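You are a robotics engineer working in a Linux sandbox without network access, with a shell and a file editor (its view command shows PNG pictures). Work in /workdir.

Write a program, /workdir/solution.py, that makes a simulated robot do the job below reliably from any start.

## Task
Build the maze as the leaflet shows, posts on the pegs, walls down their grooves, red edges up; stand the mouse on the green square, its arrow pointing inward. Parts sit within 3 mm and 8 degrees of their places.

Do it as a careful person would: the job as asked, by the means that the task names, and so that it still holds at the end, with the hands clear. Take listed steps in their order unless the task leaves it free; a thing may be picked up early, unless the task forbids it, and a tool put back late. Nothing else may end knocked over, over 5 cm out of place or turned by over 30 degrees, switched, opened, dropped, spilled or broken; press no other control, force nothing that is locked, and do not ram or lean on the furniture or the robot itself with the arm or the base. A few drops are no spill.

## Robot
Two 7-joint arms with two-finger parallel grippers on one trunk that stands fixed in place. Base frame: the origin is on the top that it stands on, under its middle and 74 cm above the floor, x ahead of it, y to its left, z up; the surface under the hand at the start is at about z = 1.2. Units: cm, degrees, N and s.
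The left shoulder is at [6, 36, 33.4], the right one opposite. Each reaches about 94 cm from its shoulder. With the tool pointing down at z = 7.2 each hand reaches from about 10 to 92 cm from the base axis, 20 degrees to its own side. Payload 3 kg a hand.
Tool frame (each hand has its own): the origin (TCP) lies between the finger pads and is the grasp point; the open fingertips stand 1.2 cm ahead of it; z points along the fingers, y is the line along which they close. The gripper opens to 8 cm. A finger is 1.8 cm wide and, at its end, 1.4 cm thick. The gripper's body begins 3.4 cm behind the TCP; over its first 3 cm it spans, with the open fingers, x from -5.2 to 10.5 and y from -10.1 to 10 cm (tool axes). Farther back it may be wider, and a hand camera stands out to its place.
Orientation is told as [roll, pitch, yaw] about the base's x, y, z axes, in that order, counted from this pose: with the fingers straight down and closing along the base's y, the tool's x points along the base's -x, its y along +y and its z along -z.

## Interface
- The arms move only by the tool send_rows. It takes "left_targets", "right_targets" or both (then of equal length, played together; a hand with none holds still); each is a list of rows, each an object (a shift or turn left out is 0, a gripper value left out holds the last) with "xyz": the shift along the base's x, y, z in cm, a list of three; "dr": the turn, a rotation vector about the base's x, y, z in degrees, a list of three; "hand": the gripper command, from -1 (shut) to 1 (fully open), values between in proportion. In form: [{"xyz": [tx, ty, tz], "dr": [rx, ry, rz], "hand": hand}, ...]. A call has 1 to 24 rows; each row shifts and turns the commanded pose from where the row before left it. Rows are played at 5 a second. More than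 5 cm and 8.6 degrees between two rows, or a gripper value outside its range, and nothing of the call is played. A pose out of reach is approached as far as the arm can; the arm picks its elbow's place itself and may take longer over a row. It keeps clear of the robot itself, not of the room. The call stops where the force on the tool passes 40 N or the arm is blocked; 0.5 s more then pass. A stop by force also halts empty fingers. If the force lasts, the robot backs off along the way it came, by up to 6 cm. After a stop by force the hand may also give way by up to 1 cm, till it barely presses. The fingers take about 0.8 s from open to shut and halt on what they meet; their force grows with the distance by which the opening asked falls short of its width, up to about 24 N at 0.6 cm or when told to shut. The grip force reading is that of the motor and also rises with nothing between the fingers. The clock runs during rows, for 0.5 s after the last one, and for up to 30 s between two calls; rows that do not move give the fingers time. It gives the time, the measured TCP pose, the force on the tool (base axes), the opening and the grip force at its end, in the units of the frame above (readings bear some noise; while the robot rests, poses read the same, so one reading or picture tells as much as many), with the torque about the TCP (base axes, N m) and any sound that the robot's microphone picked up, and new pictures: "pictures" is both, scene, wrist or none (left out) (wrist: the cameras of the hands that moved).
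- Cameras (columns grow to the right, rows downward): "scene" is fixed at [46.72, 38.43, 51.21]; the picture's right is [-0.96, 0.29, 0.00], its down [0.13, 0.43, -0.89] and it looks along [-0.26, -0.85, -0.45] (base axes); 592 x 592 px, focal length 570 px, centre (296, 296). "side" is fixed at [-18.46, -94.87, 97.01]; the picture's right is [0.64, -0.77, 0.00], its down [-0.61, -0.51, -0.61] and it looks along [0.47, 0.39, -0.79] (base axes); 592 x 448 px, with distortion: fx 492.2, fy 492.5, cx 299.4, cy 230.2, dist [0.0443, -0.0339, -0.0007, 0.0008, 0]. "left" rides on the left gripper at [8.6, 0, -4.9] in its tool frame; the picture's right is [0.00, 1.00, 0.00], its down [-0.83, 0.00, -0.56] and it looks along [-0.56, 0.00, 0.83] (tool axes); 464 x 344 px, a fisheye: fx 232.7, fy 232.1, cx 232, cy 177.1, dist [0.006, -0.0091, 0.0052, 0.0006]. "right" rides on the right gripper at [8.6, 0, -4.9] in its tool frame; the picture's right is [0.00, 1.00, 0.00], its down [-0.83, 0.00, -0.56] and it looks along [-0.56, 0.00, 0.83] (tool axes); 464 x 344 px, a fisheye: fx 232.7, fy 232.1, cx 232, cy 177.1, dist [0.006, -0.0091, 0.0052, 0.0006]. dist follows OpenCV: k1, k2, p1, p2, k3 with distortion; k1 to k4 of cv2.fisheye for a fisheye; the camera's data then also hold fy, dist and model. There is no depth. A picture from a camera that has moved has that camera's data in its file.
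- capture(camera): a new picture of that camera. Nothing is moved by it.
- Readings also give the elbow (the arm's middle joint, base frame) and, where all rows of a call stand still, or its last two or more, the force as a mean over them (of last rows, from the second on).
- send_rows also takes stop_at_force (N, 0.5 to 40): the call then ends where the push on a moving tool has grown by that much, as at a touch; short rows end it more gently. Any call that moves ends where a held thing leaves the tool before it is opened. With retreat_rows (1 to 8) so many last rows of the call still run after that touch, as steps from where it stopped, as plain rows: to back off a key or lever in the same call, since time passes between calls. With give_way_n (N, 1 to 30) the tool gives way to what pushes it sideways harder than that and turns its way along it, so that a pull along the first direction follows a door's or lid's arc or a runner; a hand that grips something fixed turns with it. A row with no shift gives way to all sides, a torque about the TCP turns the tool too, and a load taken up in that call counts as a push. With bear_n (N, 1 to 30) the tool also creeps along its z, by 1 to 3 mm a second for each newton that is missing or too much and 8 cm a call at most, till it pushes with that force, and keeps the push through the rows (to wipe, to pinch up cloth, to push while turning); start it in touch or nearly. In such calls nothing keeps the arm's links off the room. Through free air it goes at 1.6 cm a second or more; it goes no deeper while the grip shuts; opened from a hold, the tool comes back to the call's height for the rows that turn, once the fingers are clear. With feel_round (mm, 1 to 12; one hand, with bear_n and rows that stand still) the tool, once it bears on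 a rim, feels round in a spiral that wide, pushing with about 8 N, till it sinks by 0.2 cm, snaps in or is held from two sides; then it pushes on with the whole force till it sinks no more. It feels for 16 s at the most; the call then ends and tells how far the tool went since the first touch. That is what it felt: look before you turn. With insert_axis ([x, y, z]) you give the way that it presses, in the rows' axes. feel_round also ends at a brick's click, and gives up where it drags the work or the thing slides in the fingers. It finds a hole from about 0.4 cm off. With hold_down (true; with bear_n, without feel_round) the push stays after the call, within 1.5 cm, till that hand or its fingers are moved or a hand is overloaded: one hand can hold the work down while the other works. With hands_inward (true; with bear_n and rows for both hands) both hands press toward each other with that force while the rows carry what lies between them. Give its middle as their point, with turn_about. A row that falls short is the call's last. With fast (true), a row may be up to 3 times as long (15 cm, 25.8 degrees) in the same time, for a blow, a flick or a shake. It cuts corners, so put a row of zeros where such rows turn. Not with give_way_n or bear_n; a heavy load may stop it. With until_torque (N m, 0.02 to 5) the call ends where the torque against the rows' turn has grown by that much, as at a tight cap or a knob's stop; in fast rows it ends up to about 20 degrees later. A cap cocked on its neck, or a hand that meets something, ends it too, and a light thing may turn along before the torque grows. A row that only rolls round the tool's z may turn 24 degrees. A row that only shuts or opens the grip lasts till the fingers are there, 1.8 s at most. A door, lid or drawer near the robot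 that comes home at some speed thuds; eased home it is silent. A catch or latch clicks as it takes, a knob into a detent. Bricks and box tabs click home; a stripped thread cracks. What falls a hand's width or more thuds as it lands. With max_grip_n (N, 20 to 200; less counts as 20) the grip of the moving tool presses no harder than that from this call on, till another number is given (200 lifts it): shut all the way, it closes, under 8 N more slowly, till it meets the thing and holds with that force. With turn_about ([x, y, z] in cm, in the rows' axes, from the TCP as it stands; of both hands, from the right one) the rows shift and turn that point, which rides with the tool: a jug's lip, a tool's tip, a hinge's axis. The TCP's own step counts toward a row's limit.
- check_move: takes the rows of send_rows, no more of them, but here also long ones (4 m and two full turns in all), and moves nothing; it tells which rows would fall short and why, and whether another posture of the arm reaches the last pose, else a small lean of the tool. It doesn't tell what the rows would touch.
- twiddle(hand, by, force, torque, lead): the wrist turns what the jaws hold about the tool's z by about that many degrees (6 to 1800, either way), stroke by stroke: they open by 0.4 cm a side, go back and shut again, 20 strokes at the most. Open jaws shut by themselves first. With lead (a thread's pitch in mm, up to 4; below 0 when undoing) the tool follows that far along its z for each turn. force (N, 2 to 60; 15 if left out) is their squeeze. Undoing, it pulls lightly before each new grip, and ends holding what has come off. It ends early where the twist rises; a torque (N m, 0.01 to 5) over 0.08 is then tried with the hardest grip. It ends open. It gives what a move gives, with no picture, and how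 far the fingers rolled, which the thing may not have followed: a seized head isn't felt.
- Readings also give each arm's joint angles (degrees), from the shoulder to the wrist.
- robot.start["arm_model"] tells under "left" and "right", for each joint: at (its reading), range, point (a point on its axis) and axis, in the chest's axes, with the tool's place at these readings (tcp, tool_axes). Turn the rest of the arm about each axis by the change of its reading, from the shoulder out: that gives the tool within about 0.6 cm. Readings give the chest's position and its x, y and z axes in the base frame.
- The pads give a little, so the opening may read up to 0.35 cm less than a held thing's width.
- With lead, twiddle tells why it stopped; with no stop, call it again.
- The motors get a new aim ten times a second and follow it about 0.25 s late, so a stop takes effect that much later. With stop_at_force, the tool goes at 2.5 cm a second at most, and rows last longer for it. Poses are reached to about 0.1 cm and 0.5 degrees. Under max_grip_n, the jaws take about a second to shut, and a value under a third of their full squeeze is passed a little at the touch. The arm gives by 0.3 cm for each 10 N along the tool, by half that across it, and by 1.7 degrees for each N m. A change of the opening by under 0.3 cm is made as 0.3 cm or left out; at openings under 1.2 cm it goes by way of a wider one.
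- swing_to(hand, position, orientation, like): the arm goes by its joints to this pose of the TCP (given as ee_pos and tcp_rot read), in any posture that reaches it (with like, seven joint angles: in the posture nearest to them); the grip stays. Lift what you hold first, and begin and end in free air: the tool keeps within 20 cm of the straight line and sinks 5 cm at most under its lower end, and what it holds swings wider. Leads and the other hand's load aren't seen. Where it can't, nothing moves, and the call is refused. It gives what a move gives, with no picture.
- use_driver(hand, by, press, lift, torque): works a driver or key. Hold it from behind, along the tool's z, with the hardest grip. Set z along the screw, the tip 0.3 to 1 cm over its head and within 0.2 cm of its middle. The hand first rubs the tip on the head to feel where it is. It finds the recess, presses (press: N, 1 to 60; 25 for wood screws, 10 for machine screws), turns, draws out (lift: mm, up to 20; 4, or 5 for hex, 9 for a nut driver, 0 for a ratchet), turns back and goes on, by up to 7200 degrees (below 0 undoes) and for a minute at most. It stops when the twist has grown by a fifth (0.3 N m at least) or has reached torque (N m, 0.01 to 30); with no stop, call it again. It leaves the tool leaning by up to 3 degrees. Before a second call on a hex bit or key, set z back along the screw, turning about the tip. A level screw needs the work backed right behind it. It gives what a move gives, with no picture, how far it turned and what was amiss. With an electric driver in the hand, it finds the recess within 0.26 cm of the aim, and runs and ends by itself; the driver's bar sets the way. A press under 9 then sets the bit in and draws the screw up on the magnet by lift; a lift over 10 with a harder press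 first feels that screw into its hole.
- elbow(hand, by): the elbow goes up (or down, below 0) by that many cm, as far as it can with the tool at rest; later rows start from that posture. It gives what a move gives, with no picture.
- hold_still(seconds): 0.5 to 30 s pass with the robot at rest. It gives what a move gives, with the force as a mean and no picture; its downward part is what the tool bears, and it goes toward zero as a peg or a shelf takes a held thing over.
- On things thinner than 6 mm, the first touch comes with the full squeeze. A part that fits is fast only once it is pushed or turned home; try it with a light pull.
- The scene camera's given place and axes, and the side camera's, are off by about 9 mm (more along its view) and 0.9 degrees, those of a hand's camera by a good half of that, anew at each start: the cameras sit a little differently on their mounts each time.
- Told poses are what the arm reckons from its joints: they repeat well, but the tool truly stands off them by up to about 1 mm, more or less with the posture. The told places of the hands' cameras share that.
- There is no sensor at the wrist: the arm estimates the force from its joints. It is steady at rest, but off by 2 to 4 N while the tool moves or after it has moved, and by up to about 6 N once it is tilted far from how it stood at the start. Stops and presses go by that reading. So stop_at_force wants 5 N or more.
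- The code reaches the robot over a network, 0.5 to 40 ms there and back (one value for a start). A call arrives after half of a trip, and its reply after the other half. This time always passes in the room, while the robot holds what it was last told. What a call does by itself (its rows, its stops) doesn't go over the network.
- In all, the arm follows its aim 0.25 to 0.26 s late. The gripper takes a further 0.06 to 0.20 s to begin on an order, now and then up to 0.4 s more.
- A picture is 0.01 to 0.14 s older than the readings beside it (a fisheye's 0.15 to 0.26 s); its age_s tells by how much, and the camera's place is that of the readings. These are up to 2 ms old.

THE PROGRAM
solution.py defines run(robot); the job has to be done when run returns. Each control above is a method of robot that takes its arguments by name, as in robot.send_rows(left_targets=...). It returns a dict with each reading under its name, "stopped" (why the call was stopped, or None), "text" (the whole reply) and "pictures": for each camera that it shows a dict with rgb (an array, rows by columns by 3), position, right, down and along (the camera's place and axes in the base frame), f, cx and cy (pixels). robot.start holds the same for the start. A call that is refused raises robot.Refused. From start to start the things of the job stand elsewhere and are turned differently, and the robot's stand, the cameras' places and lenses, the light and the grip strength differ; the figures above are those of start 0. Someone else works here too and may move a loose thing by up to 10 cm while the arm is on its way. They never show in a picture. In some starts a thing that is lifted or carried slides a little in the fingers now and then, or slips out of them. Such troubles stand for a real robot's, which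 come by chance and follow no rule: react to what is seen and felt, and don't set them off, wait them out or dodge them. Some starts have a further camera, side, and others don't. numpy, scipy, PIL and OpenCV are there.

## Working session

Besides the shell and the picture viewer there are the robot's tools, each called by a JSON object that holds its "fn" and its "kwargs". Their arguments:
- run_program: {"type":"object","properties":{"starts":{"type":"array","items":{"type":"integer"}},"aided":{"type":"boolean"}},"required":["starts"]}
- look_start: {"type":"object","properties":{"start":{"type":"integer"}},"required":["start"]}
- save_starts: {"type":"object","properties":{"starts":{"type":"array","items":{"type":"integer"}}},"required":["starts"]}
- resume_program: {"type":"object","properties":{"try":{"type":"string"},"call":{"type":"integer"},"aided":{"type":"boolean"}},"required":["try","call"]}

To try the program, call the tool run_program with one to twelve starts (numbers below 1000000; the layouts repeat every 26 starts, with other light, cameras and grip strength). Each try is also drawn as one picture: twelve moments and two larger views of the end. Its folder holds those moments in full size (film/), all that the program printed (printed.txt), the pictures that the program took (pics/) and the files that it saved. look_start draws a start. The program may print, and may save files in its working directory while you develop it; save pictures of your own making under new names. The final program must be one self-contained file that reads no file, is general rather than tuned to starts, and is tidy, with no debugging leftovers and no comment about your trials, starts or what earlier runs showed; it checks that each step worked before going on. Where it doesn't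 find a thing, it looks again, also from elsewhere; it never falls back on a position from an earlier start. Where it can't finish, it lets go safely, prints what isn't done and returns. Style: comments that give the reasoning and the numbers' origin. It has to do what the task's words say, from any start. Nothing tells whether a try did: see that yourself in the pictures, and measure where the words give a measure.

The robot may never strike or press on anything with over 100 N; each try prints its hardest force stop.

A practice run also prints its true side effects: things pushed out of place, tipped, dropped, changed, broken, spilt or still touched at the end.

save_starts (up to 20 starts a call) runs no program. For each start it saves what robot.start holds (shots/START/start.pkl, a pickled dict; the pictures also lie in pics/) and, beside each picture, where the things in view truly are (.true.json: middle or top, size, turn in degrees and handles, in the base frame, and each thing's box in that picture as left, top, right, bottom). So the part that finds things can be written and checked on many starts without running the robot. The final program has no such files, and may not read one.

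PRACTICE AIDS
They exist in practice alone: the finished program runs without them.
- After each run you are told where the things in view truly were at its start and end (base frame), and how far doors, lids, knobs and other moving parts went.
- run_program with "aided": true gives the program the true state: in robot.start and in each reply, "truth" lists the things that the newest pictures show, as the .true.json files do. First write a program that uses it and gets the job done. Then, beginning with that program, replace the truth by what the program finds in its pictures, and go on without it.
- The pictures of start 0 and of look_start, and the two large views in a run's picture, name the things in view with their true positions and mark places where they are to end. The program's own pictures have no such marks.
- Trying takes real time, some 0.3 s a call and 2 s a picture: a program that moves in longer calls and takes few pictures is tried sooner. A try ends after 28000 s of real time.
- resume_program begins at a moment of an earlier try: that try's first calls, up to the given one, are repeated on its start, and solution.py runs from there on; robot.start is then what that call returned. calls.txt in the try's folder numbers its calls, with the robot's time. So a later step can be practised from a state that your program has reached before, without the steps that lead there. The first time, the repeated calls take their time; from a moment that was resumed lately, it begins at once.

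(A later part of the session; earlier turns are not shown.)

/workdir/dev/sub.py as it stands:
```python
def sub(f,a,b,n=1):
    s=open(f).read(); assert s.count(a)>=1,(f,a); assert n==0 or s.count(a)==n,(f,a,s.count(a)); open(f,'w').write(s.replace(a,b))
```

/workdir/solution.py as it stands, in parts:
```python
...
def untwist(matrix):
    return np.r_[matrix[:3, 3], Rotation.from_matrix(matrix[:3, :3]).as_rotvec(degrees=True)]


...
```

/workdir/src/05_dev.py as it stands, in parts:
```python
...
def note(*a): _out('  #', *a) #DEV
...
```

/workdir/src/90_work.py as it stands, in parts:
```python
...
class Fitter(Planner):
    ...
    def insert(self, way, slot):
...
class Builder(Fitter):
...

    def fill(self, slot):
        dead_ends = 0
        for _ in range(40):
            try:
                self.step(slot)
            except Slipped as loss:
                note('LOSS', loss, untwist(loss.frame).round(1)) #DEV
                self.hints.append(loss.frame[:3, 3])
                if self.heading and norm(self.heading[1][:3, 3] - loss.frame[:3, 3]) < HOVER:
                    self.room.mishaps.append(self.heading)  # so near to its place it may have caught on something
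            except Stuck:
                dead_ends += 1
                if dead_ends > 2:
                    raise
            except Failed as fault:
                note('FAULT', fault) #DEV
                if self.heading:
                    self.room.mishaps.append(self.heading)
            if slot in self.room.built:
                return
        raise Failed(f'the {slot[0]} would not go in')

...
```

```bash
cd /workdir && cat src/40_arm.py
```

```text
# ---------------------------------------------------------------------------
# An arm: its joints, its shape and its moves
# ---------------------------------------------------------------------------

class Failed(Exception):
    """A step did not work; the text says which."""


class Stuck(Failed):
    """No step is possible with what is known."""


class Slipped(Exception):
    """A part has left the fingers at this pose."""

    def __init__(self, kind, frame):
        super().__init__(f'a {kind} slipped out of the fingers')
        self.kind, self.frame = kind, frame


class Held:
    """A part in a hand that stands at tool in the part's frame: the grip, the opening that the
    fingers read on it, and its pose in the tool's frame, both as expected and as last seen."""

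    def __init__(self, grip, width, tool):
        self.kind, self.grip, self.width = grip.kind, grip, width
        self.expected = self.frame = inv(tool)
        self.slid = False
        self.offers = 0  # how often it was held out to the other hand


def about(axis, angles):
    """Rotation matrices about y or z for an array of angles in radians."""
    cos, sin, zero = np.cos(angles), np.sin(angles), np.zeros_like(angles)
    rows = ([cos, -sin, zero, sin, cos, zero, zero, zero, zero + 1] if axis == 'z' else
            [cos, zero, sin, zero, zero + 1, zero, -sin, zero, cos])
    return np.stack(rows, -1).reshape(-1, 3, 3)


def balls(xs, ys, zs, radius, more=0):
    """Rows of x, y, z, the true radius, and the radius that the robot keeps off its own body."""
    return [(x, y, z, radius, radius + more) for x in xs for y in ys for z in zs]


# The right hand in the tool's frame, from pictures of one hand by the other;
# what the robot adds was felt out with check_move.
BULK = np.array(
    balls((0,), np.linspace(-8, 8, 7), (-5.7, -8.6), 2.3, 0.6)                        # the body
    + balls((-5.1,), (-1.2, 1.2), (-4.7, -7.8), 0.4, 0.5)                             # the box on its back
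    + balls((9.3,), (0,), (-6.2,), 2.4) + balls((5.5,), (0,), (-7.6,), 1.2)           # the camera on its stalk
    + balls((0,), (0,), (-13.5, -19, -23), 4.6, 0.3)                                  # the wrist
    + balls((0,), (-6.3,), (-13.5,), 2.6, 0.3))
HAND = np.vstack([
    BULK,
    balls((-5.1, -3.5), (-1.2, 0, 1.2), (-4.7, -6.25), 0.4),       # that box's faces, too close for a wall to pass
    balls((-1.9, 1.9), np.linspace(-9.7, 9.7, 11), (-3.8,), 0.4),  # the body's lower edges
    balls((-1.9, 1.9), (-9.7, 9.7), (-6,), 0.75, 0.2),             # its ends
    balls((-1, 1), (-9.7, 9.7), (-11,), 0, 0.6)])                  # the corners over them

# Either hand as boxes, 0.6 cm larger than life: body, back, camera and wrist.
HAND_BOXES = [((-2.9, -10.7, -11.5), (2.9, 10.7, -2.8)), ((-6.1, -2.2, -8.8), (0, 2.2, -3.7)),
              ((0, -3, -9.4), (12.3, 3, -3.2)), ((-5.2, -5.2, -28), (5.2, 5.2, -8.5)),
              ((-3.2, -9.5, -17), (3.2, 9.5, -10))]


@functools.lru_cache(256)
def hand_balls(opening):
    """The right hand with its fingers."""
    result = []
    for sign in (1, -1):
        for z, thick in ((1.0, 0.2), (1.0, 1.2), (0.2, 0.2), (0.2, 1.2), (-0.6, 0.2), (-0.6, 1.2),
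                         (-1.6, 1.8), (-2.6, 2.35)):
            result += balls((-0.7, 0, 0.7), (sign * (opening / 2 + thick),), (z,), 0.2, 0.7)
    return np.vstack([HAND, result])


def hands_apart(first, second):
    """The gap between two hands, each given as (the tool's pose, opening)."""
    gaps = []
    for (tool, opening), (other, other_opening) in ((first, second), (second, first)):
        boxes = Boxes(finger_boxes(tool, opening) + [(tool, *box) for box in HAND_BOXES])
        shape = hand_balls(other_opening)
        gaps.append((boxes.distance(apply(other, shape[:, :3])) - shape[:, 3]).min())
    return min(gaps)


def part_balls(kind, frame):
    """A held part as balls; frame is its pose in the tool's frame."""
    (half_x, half_y), radius = HALF[kind], 0.3
    result = np.array(balls(np.linspace(radius - half_x, half_x - radius, 2 + int(half_x)),
                            (radius - half_y, half_y - radius), (radius, TALL[kind] - radius), radius))
    result[:, :3] = apply(frame, result[:, :3])
    return result


class Arm:
    # Link lengths, as robot.start['arm_model'] tells them: shoulder to elbow, the
    # elbow's offset, elbow to wrist, the wrist's offset, wrist to TCP.
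    UPPER, CROOK, FORE, OFFSET, HAND_LENGTH = 31.6, 8.25, 38.4, 8.8, 20.7
    # The balls of links(): wrist (2), forearm (4), elbow (3), upper arm (2), shoulder (2).
    LINK_RADII = np.array([4.8, 4.5, 3.5, 3.5, 6, 6, 5.7, 5.7, 5.7, 6, 6, 5.8, 5.8])

    def __init__(self, robot, side):
        self.robot, self.side, self.reading = robot, side, robot.hold_still(seconds=0.5)
        model = robot.start['arm_model'][side]
        self.shoulder = np.add(robot.start['chest position'], model['point'][0])
        self.range = np.array(model['range'])
        # The left arm is the right one's mirror image, so it counts its joints 1, 3, 5 and 7 the other way round.
        self.mirror = np.array([1, np.sign(model['axis'][0][2]), 1])
        self.sense = np.where(np.arange(7) % 2, 1, self.mirror[1])
        self.told_mount = inv(self.tool) @ camera_pose(self.picture())
        self.mount = self.told_mount  # until the camera is calibrated
        self.held = None

    # -- readings --

    @property
    def tool(self):
        return (pose(place=self.reading[self.side + '_ee_pos'])
                @ turn('xyz', self.reading[self.side + '_tcp_rot']) @ DOWN)

    @property
    def joints(self):
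        return np.array(self.reading[self.side + '_joint angles'])

    @property
    def opening(self):
        return self.reading[self.side + '_grip_width']

    @property
    def blocked(self):
        """Whether the last call ended because a link met something."""
        return 'blocked' in (self.reading['stopped'] or '')

    def read(self, reading):
        self.reading = reading
        if self.held and self.opening < self.held.width - 0.5:
            log('SLIPPED', self) #DEV
            # Only fingers that shut all the way are empty; they may also have slid to a narrower place.
            held, self.held = self.held, None
            self.jaws(0)
            if self.opening < 0.2:
                raise Slipped(held.kind, self.tool @ held.frame)
            held.width, held.slid, self.held = self.opening, True, held
            raise Failed(f'the {held.kind} has shifted in the fingers')

    def hand(self, opening):
        """The hand and its fingers as balls."""
        return hand_balls(opening) * (*self.mirror, 1, 1)

    def shape(self):
        """The same as they are now, with what they hold."""
        held = [part_balls(self.held.kind, self.held.frame)] if self.held else []
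        return np.vstack([self.hand(self.opening)] + held)

    # -- kinematics --

    def chain(self, postures):
        """For rows of joint angles: how five links are turned, where elbow and wrist are, and the tool's poses."""
        q = np.radians(np.atleast_2d(postures) * self.sense).T
        root = about('z', q[0])
        upper = root @ about('y', q[1]) @ about('z', q[2])
        fore = upper @ about('y', q[3])
        wrist = fore @ about('z', q[4])
        hand = wrist @ about('y', q[5])
        elbow = self.shoulder + upper @ [self.CROOK, 0, self.UPPER]
        centre = elbow + fore @ [-self.CROOK, 0, self.FORE]
        tools = np.tile(np.eye(4), (q.shape[1], 1, 1))
        tools[:, :3, :3] = hand @ about('z', q[6])
        tools[:, :3, 3] = centre + hand @ [-self.OFFSET, 0, self.HAND_LENGTH]
        return root, upper, fore, wrist, hand, elbow, centre, tools

    def links(self, postures):
        """For rows of joint angles: the tool's poses and the middles of the links' balls."""
        root, upper, _, wrist, _, elbow, centre, tools = self.chain(postures)
        middles = ([centre + wrist @ (at * self.mirror)
                    for at in ([0, 0, 0], [0, 7, 0], [0, 8, -9], [0, 6, -16], [0, 0, -24], [0, 0, -32])]
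                   + [elbow + upper @ [0, y, 0] for y in (0, -5.5, 5.5)]
                   + [self.shoulder + upper @ [0, 0, z] for z in (22, 12)]
                   + [self.shoulder + root @ [0, y, 0] for y in (-7, 7)])
        return tools, np.stack(middles, 1)

    def freedom(self, postures):
        """The Jacobian's least singular value, in m and radians. Under about 0.05 the
        joints have to race for a small move, and the robot refuses to carry things."""
        root, upper, fore, wrist, hand, elbow, centre, tools = self.chain(postures)
        axes = np.stack([root @ Z, root @ Y, upper @ Z, upper @ Y, fore @ Z, wrist @ Y, hand @ Z], 1)
        tcp = tools[:, :3, 3]
        levers = np.stack([tcp - point for point in [self.shoulder] * 3 + [elbow, centre, centre, tcp]], 1)
        jacobian = np.concatenate([np.cross(axes, levers) / 100, axes], -1)
        return np.sqrt(np.abs(np.linalg.eigvalsh(jacobian.transpose(0, 2, 1) @ jacobian)[:, 0]))

    def postures(self, tool):
        """All postures that reach a pose, one for each degree of joint 7 and each branch."""
        q7 = np.radians(np.arange(*self.range[6]) * self.sense[6])
        hand = tool[:3, :3] @ about('z', -q7)
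        back = (self.shoulder - tool[:3, 3]) @ hand + [-self.OFFSET, 0, self.HAND_LENGTH]
        upper, fore = np.hypot(self.CROOK, self.UPPER), np.hypot(self.CROOK, self.FORE)
        found = []
        with np.errstate(invalid='ignore'):
            # The distance from wrist to shoulder sets the elbow, its direction joints 5 and 6.
            q4 = (np.arccos((norm(back) ** 2 - upper ** 2 - fore ** 2) / (2 * upper * fore))
                  + np.arctan2(self.CROOK, self.UPPER) + np.arctan2(self.CROOK, self.FORE))
            seen = -(about('y', -q4) @ [self.CROOK, 0, self.UPPER] + [-self.CROOK, 0, self.FORE])
            lean = np.arcsin(-back[:, 1] / seen[:, 0])
            for q5, side in itertools.product((lean, np.pi - lean), (1, -1)):
                q6 = np.arctan2(seen[:, 0] * np.cos(q5), seen[:, 2]) - np.arctan2(back[:, 0], back[:, 2])
                rest = hand @ about('y', -q6) @ about('z', -q5) @ about('y', -q4)
                found.append(np.c_[np.arctan2(side * rest[:, 1, 2], side * rest[:, 0, 2]),
                                   side * np.arccos(rest[:, 2, 2]),
                                   np.arctan2(side * rest[:, 2, 1], -side * rest[:, 2, 0]), q4, q5, q6, q7])
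            found = np.degrees(np.vstack(found)) * self.sense
            found[:, :6] = (found[:, :6] + 180) % 360 - 180
            # The elbow is straight at 27 degrees.
            return found[(self.play(found).min(1) > 1.5) & (found[:, 3] > 35)]

    def play(self, postures):
        """How far each joint is from its ends."""
        return np.minimum(postures - self.range[:, 0], self.range[:, 1] - postures)

    # -- moves --

    def rows_to(self, target, stride):
        """Rows along the straight line from the measured pose to target."""
        tool = self.tool
        way, swing = target[:3, 3] - tool[:3, 3], untwist(target @ inv(tool))[3:]
        count = int(np.ceil(max(norm(way) / stride, norm(swing) / min(8, 5 * stride), 1)))
        return [{'xyz': (way / count).tolist(), 'dr': (swing / count).tolist()}] * count

    def play_rows(self, rows, **options):
        """Tells whether all rows were played."""
        for first in range(0, len(rows), 24):
            try:
                self.read(self.robot.send_rows(**{self.side + '_targets': rows[first:first + 24]}, **options))
            except self.robot.Refused as refusal:
                raise Failed(f'a move of the {self.side} arm was refused: {refusal}')
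            log('rows', self) #DEV
            if self.reading['stopped']:
                return False
        return True

    def can_reach(self, target):
        """Whether the robot itself finds the straight move to a pose clear."""
        row = {'xyz': (target[:3, 3] - self.tool[:3, 3]).tolist(), 'dr': untwist(target @ inv(self.tool))[3:].tolist()}
        text = self.robot.check_move(**{self.side + '_targets': [row]})['text']
        if 'short' in text: note('check_move:', text, self.joints.round().tolist(), target[:3, 3].round(1)) #DEV
        return 'short' not in text

    def move(self, target, stride=2.0, **options):
        """A straight move; tells whether it got there."""
        return (self.play_rows(self.rows_to(target, stride), **options)
                and norm(self.tool[:3, 3] - target[:3, 3]) < 0.5)

    def settle(self, target):
        """Moves on till the readings meet target as well as the joints' friction lets them."""
        for _ in range(3):
            if norm(self.tool[:3, 3] - target[:3, 3]) < 0.05 and angle_between(self.tool, target) < 0.35:
                break
            if not self.move(target, 1.0, stop_at_force=10):
                raise Failed('the hand was held up where it should be free')

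    def rise(self, height):
        """Straight up till the TCP is this high."""
        for _ in range(3):
            if self.tool[2, 3] < height - 0.5:
                self.move(shift(z=height - self.tool[2, 3]) @ self.tool, 1.5)

    def swing(self, posture, halvings=3):
        """Goes by the joints to a posture; tells whether it got there. The robot takes
        the halves of many a swing that it refuses whole, and the shortest as straight moves."""
        tool = self.links(posture)[0][0]
        angles = Rotation.from_matrix((tool @ DOWN)[:3, :3]).as_euler('xyz', degrees=True)
        try:
            self.read(self.robot.swing_to(hand=self.side, position=tool[:3, 3].tolist(),
                                          orientation=angles.tolist(), like=list(map(float, posture))))
        except self.robot.Refused:
            note('REFUSED swing', self.side, self.joints.round().tolist(), np.round(posture).tolist(), tool[:3, 3].round(1), angles.round(), halvings) #DEV
            if halvings:
                return self.swing((self.joints + posture) / 2, halvings - 1) and self.swing(posture, halvings - 1)
            if not (self.can_reach(tool) and self.move(tool)):
                return False
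        log('swing(%d)' % np.abs(posture - self.joints).max(), self) #DEV
        if self.reading['stopped'] or norm(self.tool[:3, 3] - tool[:3, 3]) > 1:
            raise Failed(f'the {self.side} arm was stopped in a swing: {self.reading["stopped"]}')
        # The arm has a say in where its elbow goes; from a quite different posture, the planned way on is void.
        return np.abs(posture - self.joints).max() < 35

    def jaws(self, opening):
        self.play_rows([{'hand': float(np.clip(opening / 4 - 1, -1, 1))}])

    def picture(self):
        return self.robot.capture(camera=self.side)['pictures'][self.side]

    def look(self):
        """A picture at rest: it is up to 0.26 s old, and the arm follows its aim as late."""
        self.read(self.robot.hold_still(seconds=0.5))
        picture = self.picture()
        view = View(picture, camera_pose(picture) @ inv(self.told_mount), self.mount, self.opening)
        keep(view, picture, self) #DEV
        return view
```

```bash
cd /workdir && cat src/70_survey.py
```

```text
# ---------------------------------------------------------------------------
# Getting to know the bench
# ---------------------------------------------------------------------------

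ALOFT = FLOOR + HEIGHT + 4  # a hand that is not at work on the table stays this high
LOOK_DOWN = pose(np.array([Y, X, -Z]).T)  # a camera that looks straight down, as it does from an unturned hand


class Surveyor:
    """Moves the arms about and keeps the room's picture up to date."""

    def __init__(self, robot):
        self.arms = [Arm(robot, 'right'), Arm(robot, 'left')]
        self.room = Room(self.arms)
        self.sightings = []  # (arm, its tool's pose, the board's pose in its camera's frame)
        self.hints = []      # places where a part was last, before it fell or vanished

    def other(self, arm):
        return self.arms[arm is self.arms[0]]

    def space(self, arm, without=()):
        """The arm's free space once the other arm is parked."""
        return Space(self.room, arm, self.room.parked(self.other(arm)), without)

    def travel(self, arm, postures):
        """Swings to the nearest of these postures that there is a way to."""
        space = Space(self.room, arm, self.other(arm).joints)
        goals = sorted(postures, key=lambda goal: norm(goal - arm.joints))
        for attempt in range(6):
            # The robot may refuse a leg that seems clear: then another goal is tried, and a roundabout way.
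            freedom = 0.05 if arm.held and attempt < 4 else 0
            goal, detour = goals[5 * attempt % len(goals)], attempt // 2 % 2 * attempt
            way = space.route(arm.joints, goal, arm.shape(), detour, freedom)
            if way and all(map(arm.swing, way)):
                return
        raise Failed(f'no clear way for the {arm.side} arm')

    def is_parked(self, arm):
        return np.abs(arm.joints - self.room.parked(arm)).max() < 12

    def park(self, arm):
        if not self.is_parked(arm):
            self.travel(arm, [self.room.parked(arm)])

    def go(self, arm, postures):
        self.park(self.other(arm))
        self.travel(arm, postures)

    def outlooks(self, arm, point, distance, headings=range(0, 360, 30), leans=(0, 17, 34)):
        """The ways to look down at a point, as (cost, the tool's pose, postures), best first."""
        space, found = self.space(arm), []
        for heading, lean in itertools.product(headings, leans):
            tool = flat(*point[:2], heading) @ turn('y', -lean) @ shift(z=distance) @ LOOK_DOWN @ inv(arm.mount)
            cost, postures = space.descent([tool], arm.shape(), least=ALOFT)
            if cost < np.inf:
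                found.append((cost + lean / 30 + norm(postures - arm.joints).min() / 100, tool, postures))
        return sorted(found, key=lambda option: option[0])

    def look_from(self, arm, postures):
        if arm.held is None and arm.opening > 4:
            arm.jaws(2)  # open fingers hide more
        self.go(arm, postures)
        return arm.look()

    # -- the board and the cameras --

    def locate_board(self):
        """Looks along the bench till the board shows."""
        for arm in self.arms:
            # Up and back is away from the leaflet and the wall behind it, wherever they are.
            x, _, z = arm.tool[:3, 3]
            arm.move(shift(x=min(50 - x, 0), z=max(38 - z, 0)) @ arm.tool, 4)
        right, left = self.arms
        for arm, y in ((right, -25), (right, -45), (right, 0), (left, 25), (left, 0)):
            for _, _, postures in self.outlooks(arm, (BOARD_AHEAD, y), 48)[:1]:
                with contextlib.suppress(Failed):
                    view = self.look_from(arm, postures)
                    self.room.board = find_board(view)
                if self.room.board is not None:
                    self.record(arm, view, self.room.board)
                    return arm
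        raise Failed('the board is not to be seen')

    def record(self, arm, view, board):
        """Takes in a sighting of the board and works out anew where the board is and how the cameras sit."""
        self.sightings.append((arm, view.tool, inv(view.camera) @ board))
        guess = self.room.board

        def unpack(x):
            return (flat(guess[0, 3] + x[0], guess[1, 3] + x[1], yaw_of(guess) + x[2]),
                    {each: each.told_mount @ twist(six) for each, six in zip(self.arms, x[3:].reshape(2, 6))})

        def misses(x):
            # Told poses agree to about 0.04 cm and 0.1 degrees; a mount is off by about 0.6 cm and 0.6 degrees.
            found, mounts = unpack(x)
            return np.concatenate([untwist(inv(found) @ tool @ mounts[each] @ seen) / np.repeat([0.04, 0.1], 3)
                                   for each, tool, seen in self.sightings] + [x[3:] / 0.6])

        start = np.concatenate([np.zeros(3)] + [untwist(inv(each.told_mount) @ each.mount) for each in self.arms])
        result = least_squares(misses, start, loss='soft_l1', f_scale=2)
        self.room.board, mounts = unpack(result.x)
        note('adjust', untwist(self.room.board).round(3), result.x[3:].round(3), result.fun[-18:-12].round(1)) #DEV
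        for each in self.arms:
            each.mount = mounts[each]
        view.mount = arm.mount

    def calibrated(self, arm):
        return sum(each is arm for each, _, _ in self.sightings) >= 3

    def calibrate(self, arm):
        """Three sightings of the board with the hand turned well apart fix a camera's mount."""
        tried = [tool for each, tool, _ in self.sightings if each is arm]
        while not self.calibrated(arm):
            middle = self.room.board[:2, 3]
            nearer = (arm.shoulder[:2] - middle) * max(1 - 65 / norm(arm.shoulder[:2] - middle), 0)
            leans = (17, 34) if tried else (0, 17)
            options = [(tool, postures) for _, tool, postures in self.outlooks(arm, middle + nearer, 32, leans=leans)
                       if all(norm(untwist(inv(old) @ tool)[3:]) > 55 for old in tried)]
            if not options:
                raise Failed(f'the {arm.side} camera cannot be calibrated')
            tried.append(options[0][0])
            with contextlib.suppress(Failed):
                view = self.look_from(arm, options[0][1])
                board = find_board(view)
                if board is None:
                    board = self.sight_board(arm, view, reach=6)
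                if board is not None:
                    self.record(arm, view, board)

    def sight_board(self, arm, view, reach=3, near=np.eye(4)):
        """The board's pose as this picture shows it, best around a place on the board; or None."""
        blockers = self.room.blockers(arm) + self.room.things()[1:]
        spread = np.repeat([0.1, 0.15], 3) * reach / 3
        frame, share = fit([view], moved(BOARD_EDGES, inv(near)), self.room.board @ near,
                           spread, (reach, 3, 2, 2), blockers)
        note('sight board', round(share, 2), untwist(inv(self.room.board @ near) @ frame).round(3)) #DEV
        return frame @ inv(near) if share > 0.55 else None

    def locate_leaflet(self, arm):
        point = self.room.board[:2, 3] + (12, 0)
        for _, _, postures in self.outlooks(arm, point, 40, headings=(0, -20, 20), leans=(34,)):
            with contextlib.suppress(Failed):
                view = self.look_from(arm, postures)
                board = self.sight_board(arm, view)
                if board is not None:
                    self.record(arm, view, board)
                self.room.leaflet = find_leaflet(view, self.room.board)
            if self.room.leaflet is not None:
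                return

    # -- the loose parts --

    def observe(self, arm, view):
        """Brings the list of standing loose parts up to date with a picture."""
        room, eye, blockers = self.room, view.camera[:3, 3], self.room.blockers(arm)
        built = Boxes(box_of(slot[0], room.board @ seat(slot)) for slot in RIM + room.built)

        def steep(point):  # the steeper the view, the better it tells a place
            return norm(point[:2] - eye[:2]) < 1.5 * eye[2]

        def free_floor(point):
            return steep(point) and room.on_board(point) and built.distance(point + Z) > 0.7

        found = find_standing(view, 0, lambda point: steep(point) and room.on_table(point), blockers, room.caps())
        if self.missing():
            found += find_standing(view, FLOOR, free_floor, blockers, room.caps())
        unseen = [part for part in room.loose if part.standing]
        for kind, frame in found:
            distance = norm(frame[:3, 3] - eye)
            # Two parts cannot overlap, so a wall that does is the known one, shifted along its length.
            known = [part for part in unseen if part.kind == kind and (
                apart(part.frame, frame) < 1.5
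                or Boxes(solids(kind, frame)).distance(apply(part.frame, CLOUD[kind])).min() < -0.4)]
            if not known:
                room.loose.append(Loose(kind, frame, distance))
                note('new', kind, frame[:3, 3].round(1), round(yaw_of(frame))) #DEV
                continue
            part = known[0]
            unseen.remove(part)
            if distance < part.seen_from + 5 or apart(part.frame, frame) > distance / 40:
                part.frame, part.seen_from = nearest_alike(kind, frame, part.frame), distance
        for part in unseen:
            # Even in a glare its top keeps a tint of over 10.
            marks = apply(part.frame, [(BLOCK_AT * (part.kind == 'mouse'), y, TALL[part.kind]) for y in (-0.5, 0, 0.5)])
            if (steep(part.middle)
                    and view.shows(outline(part.kind, part.frame), blockers + room.things([part])[1:]).all()
                    and view.sample(view.tint, view.project(marks)[None]).max() < 10):
                self.lose(part)

    def lose(self, part):
        note('gone', part.kind, part.middle.round(1)) #DEV
        self.room.loose.remove(part)
        self.hints.append(part.middle)

    def missing(self):
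        """How many of the parts still needed are not known to be anywhere."""
        needed = [slot[0] for step in LEAFLET for slot in step if slot not in self.room.built]
        known = [part.kind for part in self.room.loose] + [arm.held.kind for arm in self.arms if arm.held]
        return sum(max(needed.count(kind) - known.count(kind), 0) for kind in HALF)

    def handicap(self, arm):
        """What it costs to get an arm ready."""
        return 0.6 * (not self.is_parked(self.other(arm))) + 0.8 * (not self.calibrated(arm))

    def looks_at(self, point, distance):
        """Pictures of a point from above, the handiest first, each from well off the others; as (arm, view)."""
        options = [(cost + self.handicap(arm), arm, tool, postures) for arm in self.arms
                   for cost, tool, postures in self.outlooks(arm, point, distance)]
        eyes, faults = [], 0
        for _, arm, tool, postures in sorted(options, key=lambda option: option[0]):
            eye = (tool @ arm.mount)[:3, 3]
            if faults < 3 and all(norm(eye - other) > 0.4 * distance for other in eyes):
                eyes.append(eye)
                try:
                    self.calibrate(arm)
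                    view = self.look_from(arm, postures)
                except Failed:
                    faults += 1
                    continue
                board = self.sight_board(arm, view) if distance > 35 else None
                if board is not None:
                    self.record(arm, view, board)
                self.observe(arm, view)
                yield arm, view

    def oddities(self, view, blockers):
        """The places on the bench where a picture shows something unknown of a part's size, the largest first."""
        room, eye = self.room, view.camera[:3, 3]
        signs = strange(view, room.things()[1:] + blockers)
        found = []
        for frame, length, width in view.patches(np.kron(signs > 0, np.ones((2, 2))), FLOOR + 0.6):
            point = frame[:3, 3] + (FLOOR + 0.6) * Z
            if (0.6 < width < 9 and 1.2 < length < 16 and norm(point[:2] - eye[:2]) < eye[2]
                    and (room.on_table(point) or room.on_board(point)) and room.off_feet(point) > -0.5):
                found.append((length * width, point))
        return [point for _, point in sorted(found, key=lambda each: -each[0])]

    def inspect(self, point):
        """Finds out what lies at a place, from up to four sides."""
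        views = []
        for arm, view in itertools.islice(self.looks_at(point, 21), 4):
            if not views:
                near = [odd for odd in self.oddities(view, self.room.blockers(arm)) if norm(odd - point) < 5]
                if not near or not self.missing():
                    return
                point = near[0]
            views.append(view)
        if len(views) > 1:
            dump('fallen', views, point, self.room.floor(point), self.room.things(), self.room.fixtures()) #DEV
            found = find_fallen(views, point, self.room.floor(point), self.room.things(), self.room.fixtures())
            if found:
                self.room.loose.append(Loose(*found))

    def search(self):
        """Looks over the bench till all parts are found: at the hints, to either side of the board, and then
        wherever least has shown so far. Where there are hints, it also follows up what may be a fallen part."""
        room = self.room
        hints, self.hints, inspected = self.hints, [], []
        grid = apply(room.board, list(itertools.product(range(-32, 33, 4), range(-56, 57, 4), [TALL['mouse']])))
        grid = np.array([point for point in grid
                         if (room.on_table(point) or room.on_board(point)) and room.off_feet(point) > 0])
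        places = [(point, 30) for point in hints] + [(apply(room.board, side * Y), 42) for side in (-33, 33)]
        doubt = np.ones(len(grid))
        for point, distance in places + [(None, 36)] * 6 + [(None, 28)] * 20:
            if not self.missing():
                break
            if point is None:
                near = norm(grid[:, None] - grid) < distance / 3
                best = np.argmax(near @ doubt)
                point = grid[best]
                doubt[near[best]] *= 0.6  # or a place that cannot be seen would be chosen for ever
            for arm, view in itertools.islice(self.looks_at(point, distance), 1):
                # The nearer a place that shows, the less likely a part is overlooked there.
                blockers, ranges = room.blockers(arm), norm(grid - view.camera[:3, 3])
                doubt *= np.where(view.shows(grid, blockers + room.things()), np.minimum(ranges / 60, 1) ** 3, 1)
                note('search', point.round(), distance, 'missing', self.missing(), 'doubt', doubt.sum().round(1)) #DEV
                if hints:
                    self.follow_up(view, blockers, inspected)
        self.hints = []

    def follow_up(self, view, blockers, inspected):
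        """Inspects a picture's oddities, each twice at the most: one patch may be two parts that touch."""
        def visits(point):
            return sum(norm(point - old) < 2 for old in inspected)

        for _ in range(3):
            point = min(self.oddities(view, blockers), key=visits, default=None) if self.missing() else None
            if point is not None and visits(point) < 2:
                inspected.append(point)
                self.inspect(point)
```

```bash
cd /workdir && python - <<'E'
import sys; sys.path.insert(0,'dev')
from sub import sub
sub('src/90_work.py', """                note('LOSS', loss, untwist(loss.frame).round(1)) #DEV
""", """                note('LOSS', loss, untwist(loss.frame).round(1)) #DEV
                print(f'Searching: {loss}.')
""")
sub('src/90_work.py', """                note('FAULT', fault) #DEV
""", """                note('FAULT', fault) #DEV
                print(f'Trying again: {fault}.')
""")
sub('src/90_work.py', """    def fill(self, slot):
        dead_ends = 0
""", """    def fill(self, slot):
        \"\"\"Works on a slot till its part is seen to sit there. That takes one to three steps
        where all goes well; the limits leave room for several recoveries, but not for endless ones.\"\"\"
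        dead_ends = 0
""")
E
python dev/build.py final && awk 'length>120' solution.py | wc -l && diff dev/final_045.py solution.py
```

```text
2377 lines
0
2325a2326,2327
>         """Works on a slot till its part is seen to sit there. That takes one to three steps
>         where all goes well; the limits leave room for several recoveries, but not for endless ones."""
2330a2333
>                 print(f'Searching: {loss}.')
2338a2342
>                 print(f'Trying again: {fault}.')
```

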